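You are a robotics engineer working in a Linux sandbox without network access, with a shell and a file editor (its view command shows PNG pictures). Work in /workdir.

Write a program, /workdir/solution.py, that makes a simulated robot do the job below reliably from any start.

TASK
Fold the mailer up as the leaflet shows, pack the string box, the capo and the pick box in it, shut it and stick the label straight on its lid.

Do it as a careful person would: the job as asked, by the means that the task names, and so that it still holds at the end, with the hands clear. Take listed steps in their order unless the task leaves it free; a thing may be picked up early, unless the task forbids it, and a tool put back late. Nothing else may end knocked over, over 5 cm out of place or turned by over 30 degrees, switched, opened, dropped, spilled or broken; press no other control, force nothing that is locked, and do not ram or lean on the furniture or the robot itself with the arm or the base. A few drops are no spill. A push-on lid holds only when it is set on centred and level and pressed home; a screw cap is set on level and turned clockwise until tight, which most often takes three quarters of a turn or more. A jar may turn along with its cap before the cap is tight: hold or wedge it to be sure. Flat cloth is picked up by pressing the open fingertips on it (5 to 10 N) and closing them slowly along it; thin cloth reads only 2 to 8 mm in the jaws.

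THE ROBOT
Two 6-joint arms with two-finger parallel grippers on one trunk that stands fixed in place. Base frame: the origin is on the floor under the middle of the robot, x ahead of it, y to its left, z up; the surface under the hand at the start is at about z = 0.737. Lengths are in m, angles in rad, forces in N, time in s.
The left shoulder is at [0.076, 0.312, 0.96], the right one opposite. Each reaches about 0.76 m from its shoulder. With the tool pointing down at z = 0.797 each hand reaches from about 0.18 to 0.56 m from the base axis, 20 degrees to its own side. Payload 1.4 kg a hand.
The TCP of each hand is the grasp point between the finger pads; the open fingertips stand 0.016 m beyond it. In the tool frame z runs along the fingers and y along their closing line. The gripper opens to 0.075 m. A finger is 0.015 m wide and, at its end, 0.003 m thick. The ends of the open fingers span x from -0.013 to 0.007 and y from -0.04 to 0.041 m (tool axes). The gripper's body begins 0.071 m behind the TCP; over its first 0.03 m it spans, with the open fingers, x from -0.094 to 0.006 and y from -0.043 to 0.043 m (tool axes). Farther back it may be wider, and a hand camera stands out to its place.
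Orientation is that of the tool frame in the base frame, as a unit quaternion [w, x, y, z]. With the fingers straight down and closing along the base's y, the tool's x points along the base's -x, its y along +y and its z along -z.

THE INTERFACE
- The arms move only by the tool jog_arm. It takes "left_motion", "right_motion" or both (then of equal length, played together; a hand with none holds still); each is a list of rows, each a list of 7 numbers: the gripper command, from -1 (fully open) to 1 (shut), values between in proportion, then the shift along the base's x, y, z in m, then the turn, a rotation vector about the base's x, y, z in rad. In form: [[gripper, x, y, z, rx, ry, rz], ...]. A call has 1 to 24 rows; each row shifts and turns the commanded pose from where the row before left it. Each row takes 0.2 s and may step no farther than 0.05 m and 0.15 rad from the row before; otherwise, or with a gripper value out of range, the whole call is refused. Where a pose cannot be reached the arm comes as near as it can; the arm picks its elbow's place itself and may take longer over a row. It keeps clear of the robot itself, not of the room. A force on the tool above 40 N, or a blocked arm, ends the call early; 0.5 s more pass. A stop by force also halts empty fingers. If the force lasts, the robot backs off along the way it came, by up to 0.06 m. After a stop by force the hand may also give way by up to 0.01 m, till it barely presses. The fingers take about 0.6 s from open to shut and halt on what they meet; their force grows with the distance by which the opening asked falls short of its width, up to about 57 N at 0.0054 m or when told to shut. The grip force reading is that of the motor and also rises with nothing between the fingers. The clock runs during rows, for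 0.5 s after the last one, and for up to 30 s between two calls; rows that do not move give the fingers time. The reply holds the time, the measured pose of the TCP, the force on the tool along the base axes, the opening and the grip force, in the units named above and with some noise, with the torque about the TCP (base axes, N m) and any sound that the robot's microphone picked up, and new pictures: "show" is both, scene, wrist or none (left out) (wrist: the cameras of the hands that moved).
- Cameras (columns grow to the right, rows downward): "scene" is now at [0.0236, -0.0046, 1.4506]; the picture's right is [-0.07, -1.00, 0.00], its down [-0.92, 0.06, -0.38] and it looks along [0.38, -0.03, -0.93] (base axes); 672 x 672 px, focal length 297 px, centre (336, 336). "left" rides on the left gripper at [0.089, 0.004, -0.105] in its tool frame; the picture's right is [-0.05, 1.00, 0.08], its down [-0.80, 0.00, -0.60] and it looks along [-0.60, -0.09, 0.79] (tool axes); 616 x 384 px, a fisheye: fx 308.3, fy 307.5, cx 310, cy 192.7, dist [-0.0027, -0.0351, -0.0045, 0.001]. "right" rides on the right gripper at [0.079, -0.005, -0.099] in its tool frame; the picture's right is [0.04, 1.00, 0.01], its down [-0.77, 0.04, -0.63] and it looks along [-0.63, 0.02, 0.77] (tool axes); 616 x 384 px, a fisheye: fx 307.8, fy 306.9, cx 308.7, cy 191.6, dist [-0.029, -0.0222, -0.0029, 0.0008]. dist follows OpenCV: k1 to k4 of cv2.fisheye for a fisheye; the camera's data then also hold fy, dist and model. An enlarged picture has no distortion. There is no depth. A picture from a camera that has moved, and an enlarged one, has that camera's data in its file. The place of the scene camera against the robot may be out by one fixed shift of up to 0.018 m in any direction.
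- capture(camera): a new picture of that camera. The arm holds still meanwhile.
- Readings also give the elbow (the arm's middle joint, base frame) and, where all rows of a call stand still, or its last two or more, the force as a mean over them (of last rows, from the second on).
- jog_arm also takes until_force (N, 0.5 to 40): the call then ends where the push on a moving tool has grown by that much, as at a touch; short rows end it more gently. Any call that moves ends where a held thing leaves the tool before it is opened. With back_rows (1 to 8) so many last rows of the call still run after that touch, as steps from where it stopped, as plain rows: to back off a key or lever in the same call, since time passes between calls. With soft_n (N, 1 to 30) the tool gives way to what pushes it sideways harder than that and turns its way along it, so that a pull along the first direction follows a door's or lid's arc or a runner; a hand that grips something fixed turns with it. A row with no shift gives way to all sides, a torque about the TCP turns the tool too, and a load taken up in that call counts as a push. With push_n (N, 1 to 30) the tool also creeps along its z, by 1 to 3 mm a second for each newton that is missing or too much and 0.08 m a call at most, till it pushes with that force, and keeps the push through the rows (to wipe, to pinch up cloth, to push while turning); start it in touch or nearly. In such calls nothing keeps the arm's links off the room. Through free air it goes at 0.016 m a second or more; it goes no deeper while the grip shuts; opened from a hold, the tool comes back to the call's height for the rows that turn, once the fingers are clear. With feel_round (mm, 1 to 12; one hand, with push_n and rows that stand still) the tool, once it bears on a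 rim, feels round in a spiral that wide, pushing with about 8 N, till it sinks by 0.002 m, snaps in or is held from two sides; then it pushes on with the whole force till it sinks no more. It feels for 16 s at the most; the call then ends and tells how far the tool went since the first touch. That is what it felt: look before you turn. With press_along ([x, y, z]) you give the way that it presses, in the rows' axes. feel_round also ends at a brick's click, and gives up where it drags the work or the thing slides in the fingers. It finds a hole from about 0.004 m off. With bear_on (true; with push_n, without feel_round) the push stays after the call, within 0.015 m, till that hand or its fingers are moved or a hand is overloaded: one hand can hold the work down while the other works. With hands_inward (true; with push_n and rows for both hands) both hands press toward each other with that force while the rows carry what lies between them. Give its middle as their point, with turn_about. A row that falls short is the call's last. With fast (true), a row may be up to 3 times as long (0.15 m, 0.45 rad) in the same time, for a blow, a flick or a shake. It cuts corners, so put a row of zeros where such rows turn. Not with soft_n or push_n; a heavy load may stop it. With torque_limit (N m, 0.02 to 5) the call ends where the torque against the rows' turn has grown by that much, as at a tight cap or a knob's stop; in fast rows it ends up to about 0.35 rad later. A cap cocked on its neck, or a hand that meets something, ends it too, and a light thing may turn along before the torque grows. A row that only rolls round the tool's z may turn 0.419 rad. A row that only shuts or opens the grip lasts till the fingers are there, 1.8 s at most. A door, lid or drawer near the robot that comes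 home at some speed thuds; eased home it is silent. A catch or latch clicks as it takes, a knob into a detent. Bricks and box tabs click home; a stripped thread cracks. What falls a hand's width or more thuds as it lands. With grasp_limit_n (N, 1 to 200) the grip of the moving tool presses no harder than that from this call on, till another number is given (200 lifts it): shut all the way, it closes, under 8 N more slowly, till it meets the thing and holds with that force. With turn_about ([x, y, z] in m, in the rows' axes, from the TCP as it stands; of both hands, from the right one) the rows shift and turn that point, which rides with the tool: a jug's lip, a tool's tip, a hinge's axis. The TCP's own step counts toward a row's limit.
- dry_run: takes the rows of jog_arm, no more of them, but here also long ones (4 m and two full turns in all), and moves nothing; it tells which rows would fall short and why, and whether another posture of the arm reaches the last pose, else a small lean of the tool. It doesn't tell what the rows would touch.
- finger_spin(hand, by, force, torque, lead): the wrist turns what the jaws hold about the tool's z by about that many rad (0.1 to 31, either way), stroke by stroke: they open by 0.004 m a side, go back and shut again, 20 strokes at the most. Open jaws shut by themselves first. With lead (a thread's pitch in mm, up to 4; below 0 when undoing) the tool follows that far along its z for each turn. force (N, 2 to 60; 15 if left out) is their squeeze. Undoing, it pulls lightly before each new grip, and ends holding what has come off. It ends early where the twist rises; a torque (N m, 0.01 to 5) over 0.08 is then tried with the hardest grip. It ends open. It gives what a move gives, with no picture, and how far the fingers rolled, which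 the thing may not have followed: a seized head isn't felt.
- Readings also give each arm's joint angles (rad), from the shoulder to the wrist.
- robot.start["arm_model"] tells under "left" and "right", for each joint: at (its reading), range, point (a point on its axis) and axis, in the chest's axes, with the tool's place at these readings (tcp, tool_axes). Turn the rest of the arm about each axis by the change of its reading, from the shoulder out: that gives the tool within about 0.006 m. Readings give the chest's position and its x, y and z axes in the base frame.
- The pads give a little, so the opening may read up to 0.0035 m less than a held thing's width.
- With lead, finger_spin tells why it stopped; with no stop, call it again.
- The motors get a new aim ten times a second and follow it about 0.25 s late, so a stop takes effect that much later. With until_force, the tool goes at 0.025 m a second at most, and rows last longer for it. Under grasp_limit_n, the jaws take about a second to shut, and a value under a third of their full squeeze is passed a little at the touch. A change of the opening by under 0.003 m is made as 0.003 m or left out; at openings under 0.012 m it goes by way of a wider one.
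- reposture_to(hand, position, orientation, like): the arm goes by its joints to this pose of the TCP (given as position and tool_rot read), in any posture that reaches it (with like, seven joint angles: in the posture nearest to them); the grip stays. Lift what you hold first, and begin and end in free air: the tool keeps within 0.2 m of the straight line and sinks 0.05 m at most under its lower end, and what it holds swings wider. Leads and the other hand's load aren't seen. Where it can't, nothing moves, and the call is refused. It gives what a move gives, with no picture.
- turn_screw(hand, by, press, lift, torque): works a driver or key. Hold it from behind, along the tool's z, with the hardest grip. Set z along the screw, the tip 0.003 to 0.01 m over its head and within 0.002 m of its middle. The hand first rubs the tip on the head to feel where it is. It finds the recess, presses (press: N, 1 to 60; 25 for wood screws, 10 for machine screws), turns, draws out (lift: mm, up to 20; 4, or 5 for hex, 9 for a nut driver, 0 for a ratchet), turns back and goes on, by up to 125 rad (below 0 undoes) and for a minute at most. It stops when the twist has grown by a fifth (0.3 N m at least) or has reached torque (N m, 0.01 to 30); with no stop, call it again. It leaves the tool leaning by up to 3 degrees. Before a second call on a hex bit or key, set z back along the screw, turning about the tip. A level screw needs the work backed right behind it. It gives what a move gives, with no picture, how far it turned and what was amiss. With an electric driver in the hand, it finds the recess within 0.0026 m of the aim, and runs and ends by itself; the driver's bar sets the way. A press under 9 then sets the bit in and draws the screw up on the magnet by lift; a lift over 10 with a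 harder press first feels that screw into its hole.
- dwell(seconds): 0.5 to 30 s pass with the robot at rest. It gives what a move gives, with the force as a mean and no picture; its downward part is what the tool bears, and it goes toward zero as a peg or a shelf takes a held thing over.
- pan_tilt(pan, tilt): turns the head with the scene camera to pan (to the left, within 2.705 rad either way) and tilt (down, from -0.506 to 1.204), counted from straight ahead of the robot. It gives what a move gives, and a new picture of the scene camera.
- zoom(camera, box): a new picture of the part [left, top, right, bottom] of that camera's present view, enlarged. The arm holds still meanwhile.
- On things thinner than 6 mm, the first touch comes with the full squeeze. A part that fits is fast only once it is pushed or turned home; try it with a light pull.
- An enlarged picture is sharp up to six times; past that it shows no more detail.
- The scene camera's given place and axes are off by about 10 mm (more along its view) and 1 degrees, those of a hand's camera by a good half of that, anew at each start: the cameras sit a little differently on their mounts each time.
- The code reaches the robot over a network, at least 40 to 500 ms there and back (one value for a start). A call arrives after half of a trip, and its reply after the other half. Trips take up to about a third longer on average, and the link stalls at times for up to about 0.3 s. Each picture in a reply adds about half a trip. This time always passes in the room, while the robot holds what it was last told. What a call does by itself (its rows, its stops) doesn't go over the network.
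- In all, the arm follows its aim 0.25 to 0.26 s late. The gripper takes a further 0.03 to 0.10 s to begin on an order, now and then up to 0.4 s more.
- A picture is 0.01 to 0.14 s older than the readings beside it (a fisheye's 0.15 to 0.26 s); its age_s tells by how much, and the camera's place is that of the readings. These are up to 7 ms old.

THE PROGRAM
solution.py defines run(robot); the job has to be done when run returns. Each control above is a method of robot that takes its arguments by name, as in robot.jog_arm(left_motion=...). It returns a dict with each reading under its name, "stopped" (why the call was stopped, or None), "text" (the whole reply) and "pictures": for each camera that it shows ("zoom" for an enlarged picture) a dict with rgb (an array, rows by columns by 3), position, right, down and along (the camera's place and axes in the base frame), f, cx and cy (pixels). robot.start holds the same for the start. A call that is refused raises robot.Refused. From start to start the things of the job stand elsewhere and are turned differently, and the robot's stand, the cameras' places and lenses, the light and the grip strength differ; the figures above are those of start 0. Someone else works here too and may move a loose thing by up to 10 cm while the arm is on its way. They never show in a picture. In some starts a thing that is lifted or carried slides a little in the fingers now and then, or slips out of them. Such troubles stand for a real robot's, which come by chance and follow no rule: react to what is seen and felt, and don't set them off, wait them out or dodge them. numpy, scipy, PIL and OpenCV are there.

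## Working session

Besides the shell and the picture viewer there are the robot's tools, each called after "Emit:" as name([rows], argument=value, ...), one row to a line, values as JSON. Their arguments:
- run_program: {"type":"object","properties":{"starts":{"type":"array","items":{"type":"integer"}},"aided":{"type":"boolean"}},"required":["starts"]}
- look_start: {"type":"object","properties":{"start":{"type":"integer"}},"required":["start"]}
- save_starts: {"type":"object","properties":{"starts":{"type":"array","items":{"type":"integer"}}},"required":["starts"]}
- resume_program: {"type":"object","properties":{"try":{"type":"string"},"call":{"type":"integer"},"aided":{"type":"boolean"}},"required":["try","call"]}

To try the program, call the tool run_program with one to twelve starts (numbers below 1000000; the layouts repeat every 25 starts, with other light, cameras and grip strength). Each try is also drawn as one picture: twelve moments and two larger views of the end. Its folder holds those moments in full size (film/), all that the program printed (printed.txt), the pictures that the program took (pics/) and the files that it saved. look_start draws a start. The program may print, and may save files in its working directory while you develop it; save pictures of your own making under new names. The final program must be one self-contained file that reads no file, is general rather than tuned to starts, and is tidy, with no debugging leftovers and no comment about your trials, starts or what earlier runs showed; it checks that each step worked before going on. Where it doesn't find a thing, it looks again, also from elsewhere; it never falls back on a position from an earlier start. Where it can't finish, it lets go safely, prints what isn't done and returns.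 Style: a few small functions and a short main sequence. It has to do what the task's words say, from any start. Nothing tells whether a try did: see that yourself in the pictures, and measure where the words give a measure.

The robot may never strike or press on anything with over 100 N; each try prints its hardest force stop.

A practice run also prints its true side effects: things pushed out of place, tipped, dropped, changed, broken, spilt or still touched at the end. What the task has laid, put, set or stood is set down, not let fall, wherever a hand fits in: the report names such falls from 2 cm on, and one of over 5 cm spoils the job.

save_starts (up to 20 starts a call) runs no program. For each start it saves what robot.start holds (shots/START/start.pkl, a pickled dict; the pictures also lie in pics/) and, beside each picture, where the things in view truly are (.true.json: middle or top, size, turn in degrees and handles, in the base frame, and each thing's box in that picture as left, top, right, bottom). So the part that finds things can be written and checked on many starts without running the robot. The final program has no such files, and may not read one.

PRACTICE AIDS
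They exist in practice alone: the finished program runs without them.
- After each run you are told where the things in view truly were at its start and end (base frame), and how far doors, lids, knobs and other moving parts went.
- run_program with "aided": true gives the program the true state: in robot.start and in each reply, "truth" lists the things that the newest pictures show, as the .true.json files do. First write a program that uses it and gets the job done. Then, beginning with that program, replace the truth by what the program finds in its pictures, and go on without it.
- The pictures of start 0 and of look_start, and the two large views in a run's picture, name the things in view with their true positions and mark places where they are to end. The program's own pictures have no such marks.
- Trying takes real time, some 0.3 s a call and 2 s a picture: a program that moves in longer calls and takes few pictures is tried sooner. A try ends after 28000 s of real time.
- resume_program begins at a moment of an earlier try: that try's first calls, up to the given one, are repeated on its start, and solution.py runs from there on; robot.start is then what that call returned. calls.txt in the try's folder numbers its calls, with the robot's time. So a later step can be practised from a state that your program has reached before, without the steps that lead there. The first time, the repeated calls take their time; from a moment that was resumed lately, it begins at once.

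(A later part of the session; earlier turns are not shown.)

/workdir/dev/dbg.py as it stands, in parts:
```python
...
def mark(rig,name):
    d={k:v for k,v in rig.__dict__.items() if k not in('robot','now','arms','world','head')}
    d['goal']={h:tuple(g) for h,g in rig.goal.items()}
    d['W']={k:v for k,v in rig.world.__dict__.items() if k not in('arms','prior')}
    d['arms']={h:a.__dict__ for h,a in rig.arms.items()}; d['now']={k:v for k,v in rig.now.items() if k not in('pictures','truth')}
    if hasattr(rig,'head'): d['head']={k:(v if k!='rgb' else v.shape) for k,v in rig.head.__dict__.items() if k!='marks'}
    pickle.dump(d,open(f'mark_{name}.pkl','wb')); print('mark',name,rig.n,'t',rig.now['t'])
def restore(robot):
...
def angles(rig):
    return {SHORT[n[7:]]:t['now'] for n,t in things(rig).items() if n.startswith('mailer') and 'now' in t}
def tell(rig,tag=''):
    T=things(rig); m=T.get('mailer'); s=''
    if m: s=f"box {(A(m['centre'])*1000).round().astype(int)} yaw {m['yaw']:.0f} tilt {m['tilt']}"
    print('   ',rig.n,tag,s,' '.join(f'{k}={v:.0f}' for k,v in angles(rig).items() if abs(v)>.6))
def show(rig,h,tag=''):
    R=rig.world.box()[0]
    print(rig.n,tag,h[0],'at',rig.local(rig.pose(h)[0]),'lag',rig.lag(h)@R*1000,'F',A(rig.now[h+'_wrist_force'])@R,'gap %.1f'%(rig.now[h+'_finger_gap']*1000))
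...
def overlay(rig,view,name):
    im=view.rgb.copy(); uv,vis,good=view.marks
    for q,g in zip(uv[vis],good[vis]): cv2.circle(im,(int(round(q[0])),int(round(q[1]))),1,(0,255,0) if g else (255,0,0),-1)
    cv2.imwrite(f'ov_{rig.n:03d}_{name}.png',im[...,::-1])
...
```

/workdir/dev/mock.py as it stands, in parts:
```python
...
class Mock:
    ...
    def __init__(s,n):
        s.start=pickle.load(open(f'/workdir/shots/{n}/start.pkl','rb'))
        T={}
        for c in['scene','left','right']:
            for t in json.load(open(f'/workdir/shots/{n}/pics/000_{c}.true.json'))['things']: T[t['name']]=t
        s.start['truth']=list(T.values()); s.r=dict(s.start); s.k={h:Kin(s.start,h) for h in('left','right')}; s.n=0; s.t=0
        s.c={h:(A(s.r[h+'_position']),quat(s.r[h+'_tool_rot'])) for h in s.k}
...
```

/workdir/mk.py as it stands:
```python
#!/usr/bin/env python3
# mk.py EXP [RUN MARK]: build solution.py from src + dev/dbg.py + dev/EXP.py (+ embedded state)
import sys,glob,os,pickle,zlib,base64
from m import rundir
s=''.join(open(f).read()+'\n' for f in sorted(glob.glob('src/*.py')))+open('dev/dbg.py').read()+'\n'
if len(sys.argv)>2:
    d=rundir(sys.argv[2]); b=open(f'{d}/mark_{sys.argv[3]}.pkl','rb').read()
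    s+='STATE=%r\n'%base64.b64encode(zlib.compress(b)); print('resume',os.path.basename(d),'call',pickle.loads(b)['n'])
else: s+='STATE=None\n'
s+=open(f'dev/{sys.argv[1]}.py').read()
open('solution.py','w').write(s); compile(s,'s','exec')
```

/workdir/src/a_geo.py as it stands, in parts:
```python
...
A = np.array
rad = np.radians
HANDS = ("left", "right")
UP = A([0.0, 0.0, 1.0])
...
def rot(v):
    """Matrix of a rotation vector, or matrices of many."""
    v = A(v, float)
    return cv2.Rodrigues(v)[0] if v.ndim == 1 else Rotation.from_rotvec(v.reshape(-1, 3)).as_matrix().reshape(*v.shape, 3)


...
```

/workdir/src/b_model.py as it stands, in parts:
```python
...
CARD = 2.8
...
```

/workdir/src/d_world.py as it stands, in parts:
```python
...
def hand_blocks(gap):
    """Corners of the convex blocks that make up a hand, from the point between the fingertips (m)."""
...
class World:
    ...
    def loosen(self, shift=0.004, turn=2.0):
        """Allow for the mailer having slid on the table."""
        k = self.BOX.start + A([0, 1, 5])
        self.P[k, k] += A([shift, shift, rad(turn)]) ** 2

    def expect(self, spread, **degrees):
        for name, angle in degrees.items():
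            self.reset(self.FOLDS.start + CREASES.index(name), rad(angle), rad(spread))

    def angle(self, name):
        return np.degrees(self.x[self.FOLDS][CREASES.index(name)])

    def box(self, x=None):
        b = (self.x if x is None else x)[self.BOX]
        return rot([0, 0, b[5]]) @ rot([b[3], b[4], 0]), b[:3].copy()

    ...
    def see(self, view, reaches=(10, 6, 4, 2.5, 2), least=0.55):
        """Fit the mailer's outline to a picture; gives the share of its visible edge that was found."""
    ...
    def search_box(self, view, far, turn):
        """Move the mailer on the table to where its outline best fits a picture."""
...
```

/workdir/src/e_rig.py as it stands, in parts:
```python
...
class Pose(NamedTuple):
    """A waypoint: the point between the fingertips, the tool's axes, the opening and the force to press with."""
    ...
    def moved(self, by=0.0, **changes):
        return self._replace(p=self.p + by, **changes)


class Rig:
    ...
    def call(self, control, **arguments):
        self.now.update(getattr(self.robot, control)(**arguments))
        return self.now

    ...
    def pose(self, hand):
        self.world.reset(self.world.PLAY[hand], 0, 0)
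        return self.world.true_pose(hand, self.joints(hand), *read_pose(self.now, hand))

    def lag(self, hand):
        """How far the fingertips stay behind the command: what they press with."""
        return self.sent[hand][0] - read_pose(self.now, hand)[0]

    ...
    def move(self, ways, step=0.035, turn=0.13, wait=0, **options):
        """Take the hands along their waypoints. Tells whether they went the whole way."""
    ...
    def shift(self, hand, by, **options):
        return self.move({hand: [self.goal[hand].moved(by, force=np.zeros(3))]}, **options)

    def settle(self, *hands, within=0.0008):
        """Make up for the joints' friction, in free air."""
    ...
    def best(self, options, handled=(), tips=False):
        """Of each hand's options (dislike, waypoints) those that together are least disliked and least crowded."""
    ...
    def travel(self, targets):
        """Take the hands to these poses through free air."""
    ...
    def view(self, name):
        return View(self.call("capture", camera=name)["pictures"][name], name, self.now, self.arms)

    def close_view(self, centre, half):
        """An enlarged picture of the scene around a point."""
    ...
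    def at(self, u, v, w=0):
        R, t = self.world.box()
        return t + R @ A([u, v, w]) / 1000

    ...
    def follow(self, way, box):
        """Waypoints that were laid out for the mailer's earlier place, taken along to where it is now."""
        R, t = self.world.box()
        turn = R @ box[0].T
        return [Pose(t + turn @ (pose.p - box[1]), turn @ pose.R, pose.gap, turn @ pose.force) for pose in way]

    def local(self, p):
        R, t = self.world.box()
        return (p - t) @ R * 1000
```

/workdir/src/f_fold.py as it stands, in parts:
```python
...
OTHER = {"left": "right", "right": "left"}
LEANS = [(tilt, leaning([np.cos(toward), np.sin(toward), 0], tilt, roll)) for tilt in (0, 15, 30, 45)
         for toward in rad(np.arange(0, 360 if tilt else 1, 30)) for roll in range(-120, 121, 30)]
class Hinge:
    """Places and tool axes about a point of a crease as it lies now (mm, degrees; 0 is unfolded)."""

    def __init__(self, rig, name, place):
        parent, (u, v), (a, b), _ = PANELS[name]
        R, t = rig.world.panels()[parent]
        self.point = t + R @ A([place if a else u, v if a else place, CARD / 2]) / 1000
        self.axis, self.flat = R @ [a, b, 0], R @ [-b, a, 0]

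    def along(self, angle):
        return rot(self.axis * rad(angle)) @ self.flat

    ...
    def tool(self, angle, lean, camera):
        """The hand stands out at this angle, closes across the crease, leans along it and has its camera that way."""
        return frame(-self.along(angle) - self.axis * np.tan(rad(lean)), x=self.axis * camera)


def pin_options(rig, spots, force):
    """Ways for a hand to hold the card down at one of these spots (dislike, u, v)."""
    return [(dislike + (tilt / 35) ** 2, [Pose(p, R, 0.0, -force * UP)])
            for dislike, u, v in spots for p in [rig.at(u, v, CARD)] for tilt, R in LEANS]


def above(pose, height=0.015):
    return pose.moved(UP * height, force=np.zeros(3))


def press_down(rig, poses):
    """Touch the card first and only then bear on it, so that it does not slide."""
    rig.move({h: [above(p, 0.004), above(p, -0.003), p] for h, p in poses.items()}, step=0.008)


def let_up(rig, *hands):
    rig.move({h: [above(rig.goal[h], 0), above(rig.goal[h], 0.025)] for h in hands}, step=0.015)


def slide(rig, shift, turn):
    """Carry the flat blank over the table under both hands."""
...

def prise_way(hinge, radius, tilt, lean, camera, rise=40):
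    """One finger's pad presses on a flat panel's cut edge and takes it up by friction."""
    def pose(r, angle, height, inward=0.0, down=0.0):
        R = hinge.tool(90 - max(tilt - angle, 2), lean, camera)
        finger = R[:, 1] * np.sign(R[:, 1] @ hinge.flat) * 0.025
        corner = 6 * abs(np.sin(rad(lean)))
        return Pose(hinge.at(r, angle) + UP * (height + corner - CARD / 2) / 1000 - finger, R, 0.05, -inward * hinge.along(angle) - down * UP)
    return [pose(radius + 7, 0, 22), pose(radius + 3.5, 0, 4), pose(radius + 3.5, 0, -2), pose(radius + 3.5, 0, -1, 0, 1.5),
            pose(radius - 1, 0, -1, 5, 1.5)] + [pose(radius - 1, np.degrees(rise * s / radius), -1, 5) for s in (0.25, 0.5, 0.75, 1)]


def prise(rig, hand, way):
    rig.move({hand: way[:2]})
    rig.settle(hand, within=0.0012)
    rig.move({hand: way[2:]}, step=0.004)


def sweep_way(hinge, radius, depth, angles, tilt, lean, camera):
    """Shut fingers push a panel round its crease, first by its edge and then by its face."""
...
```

Emit:
resume_program(try="024_start13", call=46, aided=true)

```text
start 13: the program ran to its end; ended at 122 s after 42 calls; force stops 0; side effects: pa mailer is still touched; picture: runs/028_start13/film.png
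truly, at the start (base frame, m): mailer middle [0.399, 0.083, 0.751], turned -89.0 degrees; string box middle [0.335, 0.376, 0.764], turned -79.0 degrees; mailer inside top [0.403, 0.083, 0.753], turned -89.0 degrees; capo middle [0.419, 0.398, 0.765], turned -76.0 degrees; pick box middle [0.491, 0.401, 0.765], turned -145.0 degrees; label middle [0.572, -0.274, 0.825], turned -74.0 degrees; mailer right front ear middle [0.313, -0.04, 0.751], turned to -0.0 degrees (shut 90.0, open 0.0); mailer left inner wall middle [0.397, 0.27, 0.751], turned to 0.0 degrees (shut 90.0, open 0.0); mailer left wall top middle [0.398, 0.24, 0.751], turned to 0.0 degrees (shut 90.0, open 0.0); mailer front wall middle [0.31, 0.082, 0.751], turned to 0.0 degrees (shut 90.0, open 0.0); mailer left front ear middle [0.31, 0.204, 0.751], turned to -0.0 degrees (shut 90.0, open 0.0); mailer left outer wall middle [0.398, 0.209, 0.751], turned to 0.0 degrees (shut 90.0, open 0.0); spares tray middle [0.419, 0.398, 0.755], turned -76.0 degrees; mailer right outer wall middle [0.4, -0.043, 0.751], turned to 0.0 degrees (shut 90.0, open 0.0); mailer right wall top middle [0.401, -0.074, 0.751], turned to 0.0 degrees (shut 90.0, open 0.0); mailer right inner wall middle [0.401, -0.104, 0.751], turned to 0.0 degrees (shut 90.0, open 0.0)
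truly, at the end (base frame, m): mailer middle [0.452, 0.039, 0.751], turned -102.0 degrees; string box middle [0.335, 0.376, 0.764], turned -79.0 degrees; mailer inside top [0.456, 0.038, 0.753], turned -102.0 degrees; capo middle [0.419, 0.398, 0.765], turned -76.0 degrees; pick box middle [0.491, 0.401, 0.765], turned -145.0 degrees; label middle [0.572, -0.274, 0.825], turned -74.0 degrees; mailer right outer wall middle [0.426, -0.085, 0.751], turned to 0.0 degrees (shut 90.0, open 0.0); mailer front wall middle [0.365, 0.057, 0.751], turned to 0.0 degrees (shut 90.0, open 0.0); mailer right back ear middle [0.512, -0.099, 0.751], turned to 0.0 degrees (shut 90.0, open 0.0); mailer right wall top middle [0.419, -0.115, 0.751], turned to 0.1 degrees (shut 90.0, open 0.0); mailer back wall middle [0.539, 0.02, 0.751], turned to 0.0 degrees (shut 90.0, open 0.0); mailer right inner wall middle [0.413, -0.145, 0.751], turned to -0.0 degrees (shut 90.0, open 0.0); mailer right front ear middle [0.341, -0.063, 0.751], turned to 0.0 degrees (shut 90.0, open 0.0); mailer left front ear middle [0.391, 0.176, 0.751], turned to 0.0 degrees (shut 90.0, open 0.0); mailer right lid wing middle [0.604, -0.103, 0.751], turned to 0.0 degrees (shut 90.0, open 0.0); mailer lid middle [0.624, 0.002, 0.751], turned to -0.0 degrees (shut 90.0, open 0.0)
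truly, parts that move: mailer right front ear turns from 90 (shut) to 0 (open) degrees: -0 at the start, -0 to -0 on the way, 0 at the end; mailer left inner wall turns from 90 (shut) to 0 (open) degrees: 0 at the start, 0 to 0 on the way, 0 at the end; mailer left wall top turns from 90 (shut) to 0 (open) degrees: 0 at the start, 0 to 0.1 on the way, 0.1 at the end; mailer front wall turns from 90 (shut) to 0 (open) degrees: 0 at the start, 0 to 0.9 on the way, 0 at the end; mailer left front ear turns from 90 (shut) to 0 (open) degrees: -0 at the start, -0 to -0 on the way, 0 at the end; mailer left outer wall turns from 90 (shut) to 0 (open) degrees: 0 at the start, 0 to 0.1 on the way, 0.1 at the end; mailer right outer wall turns from 90 (shut) to 0 (open) degrees: 0 at the start, 0 to 0.1 on the way, 0 at the end; mailer right wall top turns from 90 (shut) to 0 (open) degrees: 0 at the start, 0 to 0.1 on the way, 0.1 at the end
  plan cost 10.8 room 2 0.3s l d0.0 [ -30 -100   31] tilt 20@-90 cam@-180 | r d2.1 [70 20  3] tilt 30@30 cam@-60
50  r at [73.2 21.  -5.6] lag [ 42.6 -14.7 -90.6] F [ 0.2  2.1 25.3] gap 0.0
30 0 7 0.9120879120879121 [  422.9    34.5   751.2     0.      0.  -1596.1]
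[ -29.5 -112.3    2.6] F [-1.5 -6.3  1.6] lag [ 8.7 25.6 12.9]    59  box [428  40 751] yaw -91 tilt 0 
[ -29.  -111.2    3.4] F [ 1.3 -5.1 -1. ] lag [10.  29.1 19.9]    61  box [428  40 751] yaw -91 tilt 0 
[-24.5 -90.6  16. ] F [ 0.6 -0.1 -2.2] lag [ 7.1 11.1 11.2]    63  box [429  40 751] yaw -91 tilt 0 
    65 free box [429  40 751] yaw -91 tilt 0 
20 0 11 0.9585798816568047 [  425.4    36.3   751.3     0.      0.  -1614.8]
[-17.1 -67.6  17.8] F [ 0.5  0.3 -1.2] lag [4.4 9.3 6.3]    72  box [437  40 751] yaw -95 tilt 0 
[-12.4 -56.5  27.7] F [ 0.3  0.5 -0.1] lag [1.  2.2 2.5]    74  box [437  40 751] yaw -95 tilt 0 
    76 free box [437  40 751] yaw -95 tilt 0 
12 0 12 0.9689922480620154 [  433.3    35.3   751.3     0.      0.  -1678.8]
[-29.  -85.8   6.1] F [-0.8 -2.5 -0.4] lag [19.6 46.4 24.4]    83  box [452  39 751] yaw -102 tilt 0 
[ -8.6 -39.9  28.1] F [-1.2 -1.   0.7] lag [1.  4.2 5.5]    85  box [452  39 751] yaw -102 tilt 0 
    87 free box [452  39 751] yaw -102 tilt 0 
mark prised 88 t 121.8
```

```bash
cd /workdir && cat >> dev/dbg.py <<'E'
def relook(rig,h,way):
    w=rig.world; box=w.box(); v=rig.view(h); w.expect(2,**{k:a for k,a in angles(rig).items() if abs(a-w.angle(k))>.7}); w.loosen(); s=w.see(v); overlay(rig,v,h[0]); print('  relook %.2f'%s,(w.box()[1]-box[1])*1000); return rig.follow(way,box)
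def st(rig,h,ps,step=.008,tag='',**k):
    rig.move({h:ps},step=step,**k); rig.view(h); R=rig.world.box()[0]
    print(tag,rig.local(rig.pose(h)[0]),'F',A(rig.now[h+'_wrist_force'])@R,'lag',(rig.lag(h)@R*1000).round(),'g%.1f'%(rig.now[h+'_finger_gap']*1000),end=''); tell(rig)
def look(rig,tag='',half=.27):
    w=rig.world; v=rig.close_view(rig.at(0,40,30),half); w.expect(2,**{k:a for k,a in angles(rig).items() if abs(a-w.angle(k))>.7}); w.search_box(v,.024,8); s=w.see(v); overlay(rig,v,'s'); tell(rig,tag); print('      seen %.2f'%s,w.x[w.BOX][:3]*1000,np.degrees(w.x[w.BOX][5]).round(1))
E
cat > dev/x8.py <<'E'
def run(robot):
    rig=restore(robot); w=rig.world; L,R=HANDS
    rig.shift(L,UP*.02); let_up(rig,R)
    def ways():
        H=Hinge(rig,'fearL',-82); G=Hinge(rig,'fearL',-100); Rr=G.tool(38,0,-1)
        fork=lambda r,h:Pose(G.at(r,0)+UP*h/1000+G.along(128)*.012,Rr,.024)
        return prise_way(H,57.2,20,0,-1)+[fork(62,4),fork(45,2),fork(8,1.5),Pose(G.at(6,38),Rr,0.)]
    way=ways()
    pin=rig.best({L:[(0,way)],R:pin_options(rig,[(abs(u+60)/40,u,v) for u in(-60,-40,-20,0) for v in(-35,)],16)},handled=['front','fearL','fearR'])[R][0]
    rig.travel({R:above(pin),L:way[0]}); press_down(rig,{R:pin}); show(rig,R)
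    way=relook(rig,L,way); prise(rig,L,way[:9]); rig.view(L); tell(rig,'held')
    st(rig,L,[way[8].moved(rig.way(-1,0,.5)*.02,force=np.zeros(3)),way[9]],.015,'free')
    st(rig,L,way[10:12],tag='in'); st(rig,L,way[12:13],tag='pinch',wait=3); mark(rig,'pinched')
    F=Hinge(rig,'front',-95); P=way[12]
    for a in(10,20,30,45,60):
        r=rot(F.axis*rad(a)); st(rig,L,[Pose(F.point+r@(P.p-F.point),rot(F.axis*rad(a*.7))@P.R,0.,F.along(a+90)*3)],tag=a)
    st(rig,L,[rig.goal[L].moved(force=np.zeros(3))],tag='noforce')
    look(rig,half=.2)
    st(rig,L,[rig.goal[L].moved(gap=.03),rig.goal[L].moved(-rig.goal[L].R[:,2]*.06,gap=.03)],tag='out'); look(rig,half=.2)
    mark(rig,'raised')
E
./mk.py x8 024 prised && python3 dev/mock.py 13 | grep -E "plan|mock|ERR|!"
```

```text
resume 024_start13 call 46
  plan cost 1.9 room 18 0.1s l d0.0 [-136  -82   31] tilt 20@-180 cam@-90 | r d1.7 [-20 -35   3] tilt 30@-30 cam@-120
  ! 75 None ['left hand ou..left hand out of reach row 8 q [-0.1  1.2  1.3  1.5  0.7 -0.1] e 0.003']
mock calls 31 t 26.899999999999995
```

Emit:
resume_program(try="024_start13", call=46, aided=true)

```text
start 13: the program crashed; ended at 113 s after 30 calls; force stops 0; side effects: pa mailer is still touched; pa mailer left inner is still touched; picture: runs/029_start13/film.png
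truly, at the start (base frame, m): mailer middle [0.399, 0.083, 0.751], turned -89.0 degrees; string box middle [0.335, 0.376, 0.764], turned -79.0 degrees; mailer inside top [0.403, 0.083, 0.753], turned -89.0 degrees; capo middle [0.419, 0.398, 0.765], turned -76.0 degrees; pick box middle [0.491, 0.401, 0.765], turned -145.0 degrees; label middle [0.572, -0.274, 0.825], turned -74.0 degrees; mailer right front ear middle [0.313, -0.04, 0.751], turned to -0.0 degrees (shut 90.0, open 0.0); mailer left inner wall middle [0.397, 0.27, 0.751], turned to 0.0 degrees (shut 90.0, open 0.0); mailer left wall top middle [0.398, 0.24, 0.751], turned to 0.0 degrees (shut 90.0, open 0.0); mailer front wall middle [0.31, 0.082, 0.751], turned to 0.0 degrees (shut 90.0, open 0.0); mailer left front ear middle [0.31, 0.204, 0.751], turned to -0.0 degrees (shut 90.0, open 0.0); mailer left outer wall middle [0.398, 0.209, 0.751], turned to 0.0 degrees (shut 90.0, open 0.0); spares tray middle [0.419, 0.398, 0.755], turned -76.0 degrees; mailer right outer wall middle [0.4, -0.043, 0.751], turned to 0.0 degrees (shut 90.0, open 0.0); mailer right wall top middle [0.401, -0.074, 0.751], turned to 0.0 degrees (shut 90.0, open 0.0); mailer right inner wall middle [0.401, -0.104, 0.751], turned to 0.0 degrees (shut 90.0, open 0.0)
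truly, at the end (base frame, m): mailer middle [0.427, 0.039, 0.751], turned -90.0 degrees; string box middle [0.335, 0.376, 0.764], turned -79.0 degrees; mailer inside top [0.431, 0.039, 0.753], turned -90.0 degrees; capo middle [0.419, 0.398, 0.765], turned -76.0 degrees; pick box middle [0.491, 0.401, 0.765], turned -145.0 degrees; label middle [0.572, -0.274, 0.825], turned -74.0 degrees; mailer front wall middle [0.338, 0.039, 0.751], turned to 0.0 degrees (shut 90.0, open 0.0); mailer left front ear middle [0.339, 0.161, 0.753], turned to 3.5 degrees (shut 90.0, open 0.0); mailer left outer wall middle [0.427, 0.165, 0.751], turned to 0.0 degrees (shut 90.0, open 0.0); mailer left wall top middle [0.427, 0.196, 0.751], turned to -0.0 degrees (shut 90.0, open 0.0); mailer left inner wall middle [0.427, 0.226, 0.751], turned to 0.0 degrees (shut 90.0, open 0.0); mailer back wall middle [0.516, 0.039, 0.751], turned to -0.0 degrees (shut 90.0, open 0.0); mailer right front ear middle [0.339, -0.083, 0.751], turned to 0.0 degrees (shut 90.0, open 0.0); mailer right outer wall middle [0.427, -0.087, 0.751], turned to 0.0 degrees (shut 90.0, open 0.0); mailer left back ear middle [0.515, 0.161, 0.751], turned to 0.1 degrees (shut 90.0, open 0.0); mailer right wall top middle [0.427, -0.118, 0.751], turned to 0.1 degrees (shut 90.0, open 0.0)
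truly, parts that move: mailer right front ear turns from 90 (shut) to 0 (open) degrees: -0 at the start, -0 to -0 on the way, 0 at the end; mailer left inner wall turns from 90 (shut) to 0 (open) degrees: 0 at the start, 0 to 0 on the way, 0 at the end; mailer left wall top turns from 90 (shut) to 0 (open) degrees: 0 at the start, 0 to 0.1 on the way, -0 at the end; mailer front wall turns from 90 (shut) to 0 (open) degrees: 0 at the start, 0 to 0.9 on the way, 0 at the end; mailer left front ear turns from 90 (shut) to 0 (open) degrees: -0 at the start, -0 to 3.5 on the way, 3.5 at the end; mailer left outer wall turns from 90 (shut) to 0 (open) degrees: 0 at the start, 0 to 0 on the way, 0 at the end; mailer right outer wall turns from 90 (shut) to 0 (open) degrees: 0 at the start, 0 to 0.1 on the way, 0 at the end; mailer right wall top turns from 90 (shut) to 0 (open) degrees: 0 at the start, 0 to 0.1 on the way, 0.1 at the end
  plan cost 1.9 room 18 0.1s l d0.0 [-136  -82   31] tilt 20@-180 cam@-90 | r d1.7 [-20 -35   3] tilt 30@-30 cam@-120
50  r at [-16.2 -37.9  -2. ] lag [ 66.2 -52.7 -73.1] F [ 2.1 -0.1 19.3] gap 0.0
  relook 0.95 [ 3.   0.1 -0.1]
    57 held box [427  40 751] yaw -90 tilt 0 fearL=4
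free [-151.5  -99.7   17.1] F [-0.8 -0.4  1.4] lag [1. 1. 0.] g23.7    59  box [427  40 751] yaw -90 tilt 0 fearL=4
in [-98.4 -96.6  14.2] F [-1.2  0.1  0.4] lag [ 2. -2.  1.] g23.7    61  box [427  39 751] yaw -90 tilt 0 
pinch [-100.9  -98.7    6.7] F [0.1 0.  0.7] lag [ 0. -0.  1.] g0.0    63  box [427  39 751] yaw -90 tilt 0 fearL=4
mark pinched 63 t 103.9
10 [-96.4 -91.8  23.6] F [ 0.9 -0.9  1.4] lag [ 0. -2.  1.] g0.0    65  box [427  39 751] yaw -90 tilt 0 fearL=4
20 [-96.3 -88.1  31.4] F [ 0.6 -0.9  0.1] lag [-0. -1. -0.] g0.0    67  box [427  39 751] yaw -90 tilt 0 fearL=4
30 [-97.3 -83.4  37.1] F [ 0.7 -2.8  0.2] lag [ 0. -1. -1.] g0.0    69  box [427  39 751] yaw -90 tilt 0 fearL=4
45 [-97.3 -74.9  42.9] F [ 1.2 -1.6 -0.2] lag [-0. -0.  0.] g0.0    71  box [427  39 751] yaw -90 tilt 0 fearL=4
60 [-98.1 -65.9  47.9] F [ 0.1 -1.6  0.9] lag [-0. -0. -1.] g0.0    73  box [427  39 751] yaw -90 tilt 0 fearL=4
noforce [-98.2 -68.8  46.8] F [ 0.9 -0.5  3.8] lag [-2. -8. -8.] g0.0    75  box [427  39 751] yaw -90 tilt 0 fearL=4
    76  box [427  39 751] yaw -90 tilt 0 fearL=4
      seen 0.99 [423.1  34.7 751. ] -91.0
Traceback (most recent call last):
  File "solution.py", line 926, in run
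    st(rig,L,[rig.goal[L].moved(gap=.03),rig.goal[L].moved(-rig.goal[L].R[:,2]*.06,gap=.03)],tag='out'); look(rig,half=.2)
    ~~^^^^^^^^^^^^^^^^^^^^^^^^^^^^^^^^^^^^^^^^^^^^^^^^^^^^^^^^^^^^^^^^^^^^^^^^^^^^^^^^^^^^^^^^^^^^^^^^^
  File "solution.py", line 902, in st
    rig.move({h:ps},step=step,**k); rig.view(h); R=rig.world.box()[0]
    ~~~~~~~~^^^^^^^^^^^^^^^^^^^^^^
  File "solution.py", line 613, in move
    p1, R1 = self.command_for(hand, pose.moved(self.trim[hand]))
             ~~~~~~~~~~~~~~~~^^^^^^^^^^^^^^^^^^^^^^^^^^^^^^^^^^^
  File "solution.py", line 591, in command_for
    raise Trouble(f"the {hand} hand cannot reach {np.round(pose.p, 3).tolist()}")
<run_path>.Trouble: the left hand cannot reach [0.374, 0.184, 0.818]
```

```bash
cd /workdir && cat > dev/x7.py <<'E'
def run(robot):
    rig=restore(robot); w=rig.world; L,R=HANDS
    slide(rig,A([.045,-.075,0]),0); look(rig,'slid'); mark(rig,'slid')
    H=Hinge(rig,'front',-30); way=prise_way(H,55,20,0,1)
    pin=rig.best({L:[(0,way)],R:pin_options(rig,[(abs(u+30)/25,u,v) for u in(-30,-10,10,30) for v in(10,30)],14)},handled=['front','fearL','fearR'])[R][0]
    rig.travel({R:above(pin),L:way[0]}); press_down(rig,{R:pin}); show(rig,R); mark(rig,'pinned')
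    def tip():
        p,Rr=rig.pose(L); return min((rig.local(p+s*Rr[:,1]*rig.goal[L].gap/2) for s in(1,-1)),key=lambda x:x[1])[1:]
    def rep(pic=True):
        if pic: rig.view(L)
        return f"{tip()} F{(A(rig.now['left_wrist_force'])@w.box()[0])[1:]}"+(f" a={angles(rig).get('front',-9):.1f}" if pic else '')
    for tilt,f in((20,2),(20,3.5),(10,2),(10,3.5),(10,5),(3,2),(3,3.5),(3,5),(-5,3.5),(20,5)):
        relook(rig,L,[]); H=Hinge(rig,'front',-30); Rr=H.tool(90-tilt,0,1); fin=Rr[:,1]*np.sign(Rr[:,1]@H.flat)*.025
        P=lambda r,a,h,i=0,d=0:Pose(H.at(r,a)+UP*(h-1.4)/1000-fin,Rr,.05,-i*H.along(a)-d*UP)
        rig.move({L:[P(62,0,20),P(59,0,4)]}); rig.settle(L,within=.0012)
        rig.move({L:[P(59,0,-2),P(59,0,-1,0,1.5),P(54,0,-1,f,1.5)]},step=.004); s=rep(False)
        rig.move({L:[P(54,12,0,f)]},step=.004); s+=' | '+rep()
        rig.call('dwell',seconds=2); print(tilt,f,s,'|',rep())
        rig.move({L:[P(62,0,10),P(62,0,20)]})
E
./mk.py x7 022_start13 cal && python3 dev/mock.py 13 | grep -E "plan|mock|ERR|!"
```

```text
resume 022_start13 call 31
  plan cost -0.2 room 19 0.2s l d-0.1 [-125    0    3] tilt 0@-180 cam@151 | r d-0.1 [125   0   3] tilt 0@-180 cam@-149
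  plan cost 3.4 room 19 0.2s l d0.0 [ -30 -100   31] tilt 20@-90 cam@-180 | r d3.3 [10 30  3] tilt 45@7 cam@-61
mock calls 87 t 65.39999999999998
```

Emit:
resume_program(try="022_start13", call=31, aided=true)

```text
start 13: the program ran to its end; ended at 183 s after 107 calls; force stops 0; side effects: pa mailer is still touched; picture: runs/030_start13/film.png
truly, at the start (base frame, m): mailer middle [0.399, 0.083, 0.751], turned -89.0 degrees; string box middle [0.335, 0.376, 0.764], turned -79.0 degrees; mailer inside top [0.403, 0.083, 0.753], turned -89.0 degrees; capo middle [0.419, 0.398, 0.765], turned -76.0 degrees; pick box middle [0.491, 0.401, 0.765], turned -145.0 degrees; label middle [0.572, -0.274, 0.825], turned -74.0 degrees; mailer right front ear middle [0.313, -0.04, 0.751], turned to -0.0 degrees (shut 90.0, open 0.0); mailer left inner wall middle [0.397, 0.27, 0.751], turned to 0.0 degrees (shut 90.0, open 0.0); mailer left wall top middle [0.398, 0.24, 0.751], turned to 0.0 degrees (shut 90.0, open 0.0); mailer front wall middle [0.31, 0.082, 0.751], turned to 0.0 degrees (shut 90.0, open 0.0); mailer left front ear middle [0.31, 0.204, 0.751], turned to -0.0 degrees (shut 90.0, open 0.0); mailer left outer wall middle [0.398, 0.209, 0.751], turned to 0.0 degrees (shut 90.0, open 0.0); spares tray middle [0.419, 0.398, 0.755], turned -76.0 degrees; mailer right outer wall middle [0.4, -0.043, 0.751], turned to 0.0 degrees (shut 90.0, open 0.0); mailer right wall top middle [0.401, -0.074, 0.751], turned to 0.0 degrees (shut 90.0, open 0.0); mailer right inner wall middle [0.401, -0.104, 0.751], turned to 0.0 degrees (shut 90.0, open 0.0)
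truly, at the end (base frame, m): mailer middle [0.427, 0.037, 0.751], turned -89.0 degrees; string box middle [0.335, 0.376, 0.764], turned -79.0 degrees; mailer inside top [0.431, 0.037, 0.753], turned -89.0 degrees; capo middle [0.419, 0.398, 0.765], turned -76.0 degrees; pick box middle [0.491, 0.401, 0.765], turned -145.0 degrees; label middle [0.572, -0.274, 0.825], turned -74.0 degrees; mailer front wall middle [0.338, 0.036, 0.752], turned to 1.3 degrees (shut 90.0, open 0.0); mailer right outer wall middle [0.429, -0.089, 0.751], turned to 0.1 degrees (shut 90.0, open 0.0); mailer back wall middle [0.516, 0.038, 0.751], turned to 0.0 degrees (shut 90.0, open 0.0); mailer left front ear middle [0.338, 0.158, 0.752], turned to 0.0 degrees (shut 90.0, open 0.0); mailer right back ear middle [0.516, -0.084, 0.751], turned to 0.0 degrees (shut 90.0, open 0.0); mailer right wall top middle [0.429, -0.12, 0.751], turned to 0.0 degrees (shut 90.0, open 0.0); mailer right front ear middle [0.341, -0.086, 0.752], turned to 0.0 degrees (shut 90.0, open 0.0); mailer right inner wall middle [0.43, -0.15, 0.751], turned to -0.0 degrees (shut 90.0, open 0.0); mailer left outer wall middle [0.425, 0.163, 0.751], turned to 0.0 degrees (shut 90.0, open 0.0); mailer left wall top middle [0.425, 0.194, 0.751], turned to 0.0 degrees (shut 90.0, open 0.0)
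truly, parts that move: mailer right front ear turns from 90 (shut) to 0 (open) degrees: -0 at the start, -0 to -0 on the way, 0 at the end; mailer left inner wall turns from 90 (shut) to 0 (open) degrees: 0 at the start, 0 to 0 on the way, -0 at the end; mailer left wall top turns from 90 (shut) to 0 (open) degrees: 0 at the start, 0 to 0.1 on the way, 0 at the end; mailer front wall turns from 90 (shut) to 0 (open) degrees: 0 at the start, 0 to 4.6 on the way, 1.3 at the end; mailer left front ear turns from 90 (shut) to 0 (open) degrees: -0 at the start, -0 to -0 on the way, 0 at the end; mailer left outer wall turns from 90 (shut) to 0 (open) degrees: 0 at the start, 0 to 0 on the way, 0 at the end; mailer right outer wall turns from 90 (shut) to 0 (open) degrees: 0 at the start, 0 to 0.1 on the way, 0.1 at the end; mailer right wall top turns from 90 (shut) to 0 (open) degrees: 0 at the start, 0 to 0 on the way, 0 at the end
  plan cost -0.2 room 19 0.2s l d-0.1 [-125    0    3] tilt 0@-180 cam@151 | r d-0.1 [125   0   3] tilt 0@-180 cam@-149
    36 slid box [427  37 751] yaw -89 tilt 0 
      seen 0.88 [422.9  32.2 751.1] -90.1
mark slid 36 t 59.4
  plan cost 4.2 room 19 0.2s l d0.0 [ -30 -100   31] tilt 20@-90 cam@-180 | r d4.1 [30 10  3] tilt 45@30 cam@-60
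38  r at [33.1 11.3 -3.1] lag [ 25.6  -5.1 -63. ] F [-1.5  3.1 13.3] gap 0.0
mark pinned 38 t 66.6
  relook 0.95 [-0.3  0.3  0.1]
20 2 [-114.5    1.4] F[-1.7  4.2] | [-110.3    9.9] F[-0.9 -0.1] a=0.0 | [-110.3    9.8] F[-0.2 -0.1] a=0.0
  relook 0.94 [-0.6 -0.5  0.1]
20 3.5 [-113.5    1.4] F[-4.   2.9] | [-102.4   11.8] F[-0.3 -0.5] a=1.2 | [-101.5   11.7] F[-0.2  0.6] a=1.2
  relook 0.94 [-0.4 -0.1  0. ]
10 2 [-113.5    1. ] F[-1.5  0.3] | [-109.6   10.6] F[ 0.2 -0.6] a=1.4 | [-109.1   10.8] F[ 0.  -0.8] a=1.4
  relook 0.95 [ 0.3 -0.3  0. ]
10 3.5 [-112.8    0.6] F[-4.9  1.4] | [-112.8    4.7] F[-2.7 -0.6] a=4.6 | [-112.7    4.6] F[-2.7 -0.8] a=4.6
  relook 0.94 [-0.3 -0.5  0. ]
10 5 [-112.2    1.3] F[-3.8  0.8] | [-112.2    5. ] F[-4. -2.] a=4.4 | [-112.3    5.5] F[-4.  -2.2] a=4.4
  relook 0.93 [0.6 0.7 0. ]
3 2 [-113.8    0.5] F[-2.   0.5] | [-110.     8.4] F[-1.5  0.4] a=1.4 | [-108.8    8.9] F[ 0.1 -1. ] a=1.4
  relook 0.92 [-0.1 -1.1  0. ]
3 3.5 [-112.9    0.6] F[-2.2 -0.5] | [-112.6    5.2] F[-2.  -0.9] a=4.1 | [-112.5    5.2] F[-2.6 -0.4] a=4.1
  relook 0.95 [-0.8 -0.4  0. ]
3 5 [-111.7    0.3] F[-4.9  0.7] | [-111.5    3.9] F[-4.  -0.5] a=3.1 | [-111.5    3.7] F[-4.3 -0.7] a=3.1
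  relook 0.91 [0.9 0.4 0. ]
-5 3.5 [-119.9    8.1] F[-6.3  8.8] | [-88.2   6.8] F[-0.3  0.8] a=0.0 | [-88.2   6.7] F[0.3 1.4] a=0.0
  relook 0.95 [-0.2 -0.2 -0. ]
20 5 [-112.9    1.8] F[-4.6 -0.9] | [-98.7  15.9] F[ 0.7 -0.8] a=1.3 | [-97.4  16.2] F[-0.5  0.6] a=1.3
```

```bash
cd /workdir && cat > dev/x7.py <<'E'
def run(robot):
    rig=restore(robot); w=rig.world; L,R=HANDS
    def tip():
        p,Rr=rig.pose(L); return min((rig.local(p+s*Rr[:,1]*rig.goal[L].gap/2) for s in(1,-1)),key=lambda x:x[1])[1:]
    def rep(pic=True):
        if pic: rig.view(L)
        return f"{tip()} F{(A(rig.now['left_wrist_force'])@w.box()[0])[1:]}"+(f" a={angles(rig).get('front',-9):.1f}" if pic else '')
    for tilt,f in((7,4),(7,6),(7,8)):
        relook(rig,L,[]); H=Hinge(rig,'front',-22); Rr=H.tool(90-tilt,0,1); fin=Rr[:,1]*np.sign(Rr[:,1]@H.flat)*.025
        P=lambda r,a,h,i=0,d=0:Pose(H.at(r,a)+UP*(h-1.4)/1000-fin,Rr,.05,-i*H.along(a)-d*H.along(a+90))
        rig.move({L:[P(62,0,20),P(59,0,4)]}); rig.settle(L,within=.0012)
        rig.move({L:[P(59,0,-2),P(59,0,-1,0,1.5),P(54,0,-1,f,1.5)]},step=.004); print(f,rep(False))
        for a,l in((3,.5),(6,1),(9,1.5),(12,2),(16,2.5),(22,3),(30,3),(40,3),(50,3)):
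            rig.move({L:[P(53,a,0,f,-l)]},step=.004); print('  ',a,rep())
            if np.hypot(*(tip()+[61.4,0]))<46: break
        rig.move({L:[P(70,a,0),P(70,0,30)]}); print('free',rep())
        if angles(rig).get('front',0)>3: break
    mark(rig,'prised')
    if angles(rig).get('front',0)>3:
        relook(rig,L,[])
        way=sweep_way(Hinge(rig,'front',-35),55,10,[10,20,30,50,70,90,110,130,150],25,10,1)
        st(rig,L,way[:2])
        for p in way[2:]: st(rig,L,[p],.01)
        rig.call('dwell',seconds=4); st(rig,L,[way[-1]])
        for p in way[-2:3:-1]: st(rig,L,[p],.01)
E
./mk.py x7 030 pinned && python3 dev/mock.py 13 | grep -E "plan|mock|ERR|!"
```

```text
resume 030_start13 call 38
mock calls 21 t 14.600000000000001
```

Emit:
resume_program(try="030_start13", call=38, aided=true)

```text
start 13: the program ran to its end; ended at 107 s after 47 calls; force stops 0; side effects: pa mailer is still touched; picture: runs/031_start13/film.png
truly, at the start (base frame, m): mailer middle [0.399, 0.083, 0.751], turned -89.0 degrees; string box middle [0.335, 0.376, 0.764], turned -79.0 degrees; mailer inside top [0.403, 0.083, 0.753], turned -89.0 degrees; capo middle [0.419, 0.398, 0.765], turned -76.0 degrees; pick box middle [0.491, 0.401, 0.765], turned -145.0 degrees; label middle [0.572, -0.274, 0.825], turned -74.0 degrees; mailer right front ear middle [0.313, -0.04, 0.751], turned to -0.0 degrees (shut 90.0, open 0.0); mailer left inner wall middle [0.397, 0.27, 0.751], turned to 0.0 degrees (shut 90.0, open 0.0); mailer left wall top middle [0.398, 0.24, 0.751], turned to 0.0 degrees (shut 90.0, open 0.0); mailer front wall middle [0.31, 0.082, 0.751], turned to 0.0 degrees (shut 90.0, open 0.0); mailer left front ear middle [0.31,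 0.204, 0.751], turned to -0.0 degrees (shut 90.0, open 0.0); mailer left outer wall middle [0.398, 0.209, 0.751], turned to 0.0 degrees (shut 90.0, open 0.0); spares tray middle [0.419, 0.398, 0.755], turned -76.0 degrees; mailer right outer wall middle [0.4, -0.043, 0.751], turned to 0.0 degrees (shut 90.0, open 0.0); mailer right wall top middle [0.401, -0.074, 0.751], turned to 0.0 degrees (shut 90.0, open 0.0); mailer right inner wall middle [0.401, -0.104, 0.751], turned to 0.0 degrees (shut 90.0, open 0.0)
truly, at the end (base frame, m): mailer middle [0.436, 0.034, 0.751], turned -92.0 degrees; string box middle [0.335, 0.376, 0.764], turned -79.0 degrees; mailer inside top [0.44, 0.034, 0.753], turned -92.0 degrees; capo middle [0.419, 0.398, 0.765], turned -76.0 degrees; pick box middle [0.491, 0.401, 0.765], turned -145.0 degrees; label middle [0.572, -0.274, 0.825], turned -74.0 degrees; mailer front wall middle [0.347, 0.038, 0.751], turned to 0.5 degrees (shut 90.0, open 0.0); mailer right outer wall middle [0.431, -0.092, 0.751], turned to 0.1 degrees (shut 90.0, open 0.0); mailer back wall middle [0.525, 0.031, 0.751], turned to 0.0 degrees (shut 90.0, open 0.0); mailer left front ear middle [0.353, 0.16, 0.751], turned to 0.0 degrees (shut 90.0, open 0.0); mailer right back ear middle [0.519, -0.091, 0.751], turned to 0.0 degrees (shut 90.0, open 0.0); mailer right wall top middle [0.43, -0.123, 0.751], turned to 0.0 degrees (shut 90.0, open 0.0); mailer right front ear middle [0.344, -0.085, 0.751], turned to 0.0 degrees (shut 90.0, open 0.0); mailer right inner wall middle [0.429, -0.153, 0.751], turned to -0.0 degrees (shut 90.0, open 0.0); mailer left outer wall middle [0.441, 0.16, 0.751], turned to 0.0 degrees (shut 90.0, open 0.0); mailer lid middle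 [0.612, 0.028, 0.751], turned to -0.0 degrees (shut 90.0, open 0.0)
truly, parts that move: mailer right front ear turns from 90 (shut) to 0 (open) degrees: -0 at the start, -0 to -0 on the way, 0 at the end; mailer left inner wall turns from 90 (shut) to 0 (open) degrees: 0 at the start, 0 to 0 on the way, -0 at the end; mailer left wall top turns from 90 (shut) to 0 (open) degrees: 0 at the start, 0 to 0.1 on the way, 0.1 at the end; mailer front wall turns from 90 (shut) to 0 (open) degrees: 0 at the start, 0 to 6.3 on the way, 0.5 at the end; mailer left front ear turns from 90 (shut) to 0 (open) degrees: -0 at the start, -0 to -0 on the way, 0 at the end; mailer left outer wall turns from 90 (shut) to 0 (open) degrees: 0 at the start, 0 to 0 on the way, 0 at the end; mailer right outer wall turns from 90 (shut) to 0 (open) degrees: 0 at the start, 0 to 0.1 on the way, 0.1 at the end; mailer right wall top turns from 90 (shut) to 0 (open) degrees: 0 at the start, 0 to 0 on the way, 0 at the end
  relook 0.96 [-0.   0.3  0.1]
4 [-113.6    1. ] F[-3.  3.]
   3 [-113.3    1.4] F[-3.7 -0.7] a=0.3
   6 [-113.3    1.9] F[-3.5 -0.1] a=0.7
   9 [-113.    3.] F[-4.4 -1. ] a=1.6
   12 [-112.9    5.6] F[-3.6 -2. ] a=4.3
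   16 [-112.6    7.1] F[-3.2 -2.1] a=5.7
   22 [-79.4  26.7] F[ 1.3 -0.7] a=0.5
free [-128.9   26.5] F[ 0.4 -0.2] a=0.5
  relook 0.95 [-0.3 -2.4  0. ]
6 [-109.8    1. ] F[-6.5  0. ]
   3 [-109.4    5. ] F[-4.8 -1.8] a=3.3
   6 [-109.3    5.8] F[-4.3 -1.6] a=4.3
   9 [-109.1    7.8] F[-4.9 -1.8] a=6.3
   12 [-80.9  16.2] F[0.2 0. ] a=0.1
free [-128.2   31.1] F[ 1.1 -0.6] a=0.1
  relook 0.92 [ 2.3 -0.8  0. ]
8 [-107.     1.1] F[-5.   3.3]
   3 [-104.1    2.9] F[-6. -1.] a=0.5
free [-129.3   28.8] F[ 0.5 -0.5] a=0.5
mark prised 85 t 106.9
```

```bash
cd /workdir && python3 - <<'E'
def sub(path,a,b,new):
    s=open(path).read(); i=s.index(a); j=s.index(b,i) if b else len(s); open(path,'w').write(s[:i]+new+s[j:])
sub('src/f_fold.py','def prise_way',None,'''def prise_way(hinge, radius, angle, lean, camera, grip=4.5):
    """One finger's pad presses on a flat panel's cut edge and takes it up by friction."""
    R = hinge.tool(84, lean, camera)
    finger = R[:, 1] * np.sign(R[:, 1] @ hinge.flat) * 0.025 - UP * 0.006 * abs(np.sin(rad(lean)))

    def pose(r, a, height, inward=0.0, lift=0.0):
        return Pose(hinge.at(radius + r, a) + UP * (height - CARD / 2) / 1000 - finger, R, 0.05,
                    lift * hinge.along(a + 90) - inward * hinge.along(a))
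    return [pose(7, 0, 22), pose(4, 0, 4), pose(4, 0, -2), pose(4, 0, -1, 0, -1.5), pose(-1, 0, -1, grip, -1.5)] + [
        pose(-1, angle * s, 0, grip, 1) for s in (0.1, 0.3, 0.5, 0.75, 1)]


def prise(rig, hand, way):
    rig.move({hand: way[:2]})
    rig.settle(hand, within=0.0012)
    rig.move({hand: way[2:6]}, step=0.004)
    rig.move({hand: way[6:]}, step=0.01)


FINGER_EDGES = np.concatenate([np.linspace(b[k], b[k + 4], 12) for b in hand_blocks(0)[:2] for k in range(12)])


def sweep_way(hinge, radius, angles, R, depth, out=None):
    """Shut fingers push a panel round its crease. They reach behind it by depth, past its far edge or the one facing out."""
    hull = FINGER_EDGES @ R.T * 1000

    def pose(angle):
        behind = hull[hull @ (hinge.along(angle) if out is None else out) < depth]
        return Pose(hinge.at(radius, angle, -(behind @ hinge.along(angle + 90)).max()), R)
    return [pose(a) for a in angles]
''')
s=open('src/f_fold.py').read()
s=s.replace("for tilt in (0, 15, 30, 45)","for tilt in (0, 15, 30, 43, 55)")
s=s.replace("def __init__(self, rig, name, place):","def __init__(self, rig, name, place, side=1):").replace("self.axis, self.flat = R @ [a, b, 0], R @ [-b, a, 0]","self.axis, self.flat = R @ [a, b, 0] * side, R @ [-b, a, 0] * side")
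open('src/f_fold.py','w').write(s)
E
cat > dev/x8.py <<'E'
def run(robot):
    rig=restore(robot); w=rig.world; L,R=HANDS
    opts=[((lean/15)**2,prise_way(Hinge(rig,'back',-28,-1),177.8,45,lean,cam)) for lean in(-10,0,10,20) for cam in(1,-1)]
    ways=rig.best({L:opts,R:pin_options(rig,[(abs(u+28)/15,u,76) for u in(-28,-15,0)],13)},handled=['front','fearL','fearR'])
    pin=ways[R][0]; way=ways[L]
    rig.travel({R:above(pin),L:way[0]}); press_down(rig,{R:pin}); show(rig,R)
    way=relook(rig,L,way); prise(rig,L,way[:7]); look(rig,'13')
    for p in way[7:]: st(rig,L,[p])
    look(rig,'held')
    for p in way[:5:-1][1:3]: st(rig,L,[p])
    H=Hinge(rig,'back',-28,-1); st(rig,L,[rig.goal[L].moved(H.along(15)*.015,force=np.zeros(3))]); look(rig,'free')
    st(rig,L,[rig.goal[L].moved(H.along(60)*.03)])
    let_up(rig,R); look(rig,'down'); mark(rig,'A')
E
./mk.py x8 030 slid && python3 dev/mock.py 13 | grep -E "plan|mock|ERR|!"
```

```text
resume 030_start13 call 36
  plan cost 2.0 room 19 0.2s l d0.4 [-28 -99  26] tilt 12@-149 cam@179 | r d1.5 [-28  76   3] tilt 43@0 cam@-67
mock calls 25 t 22.100000000000005
```

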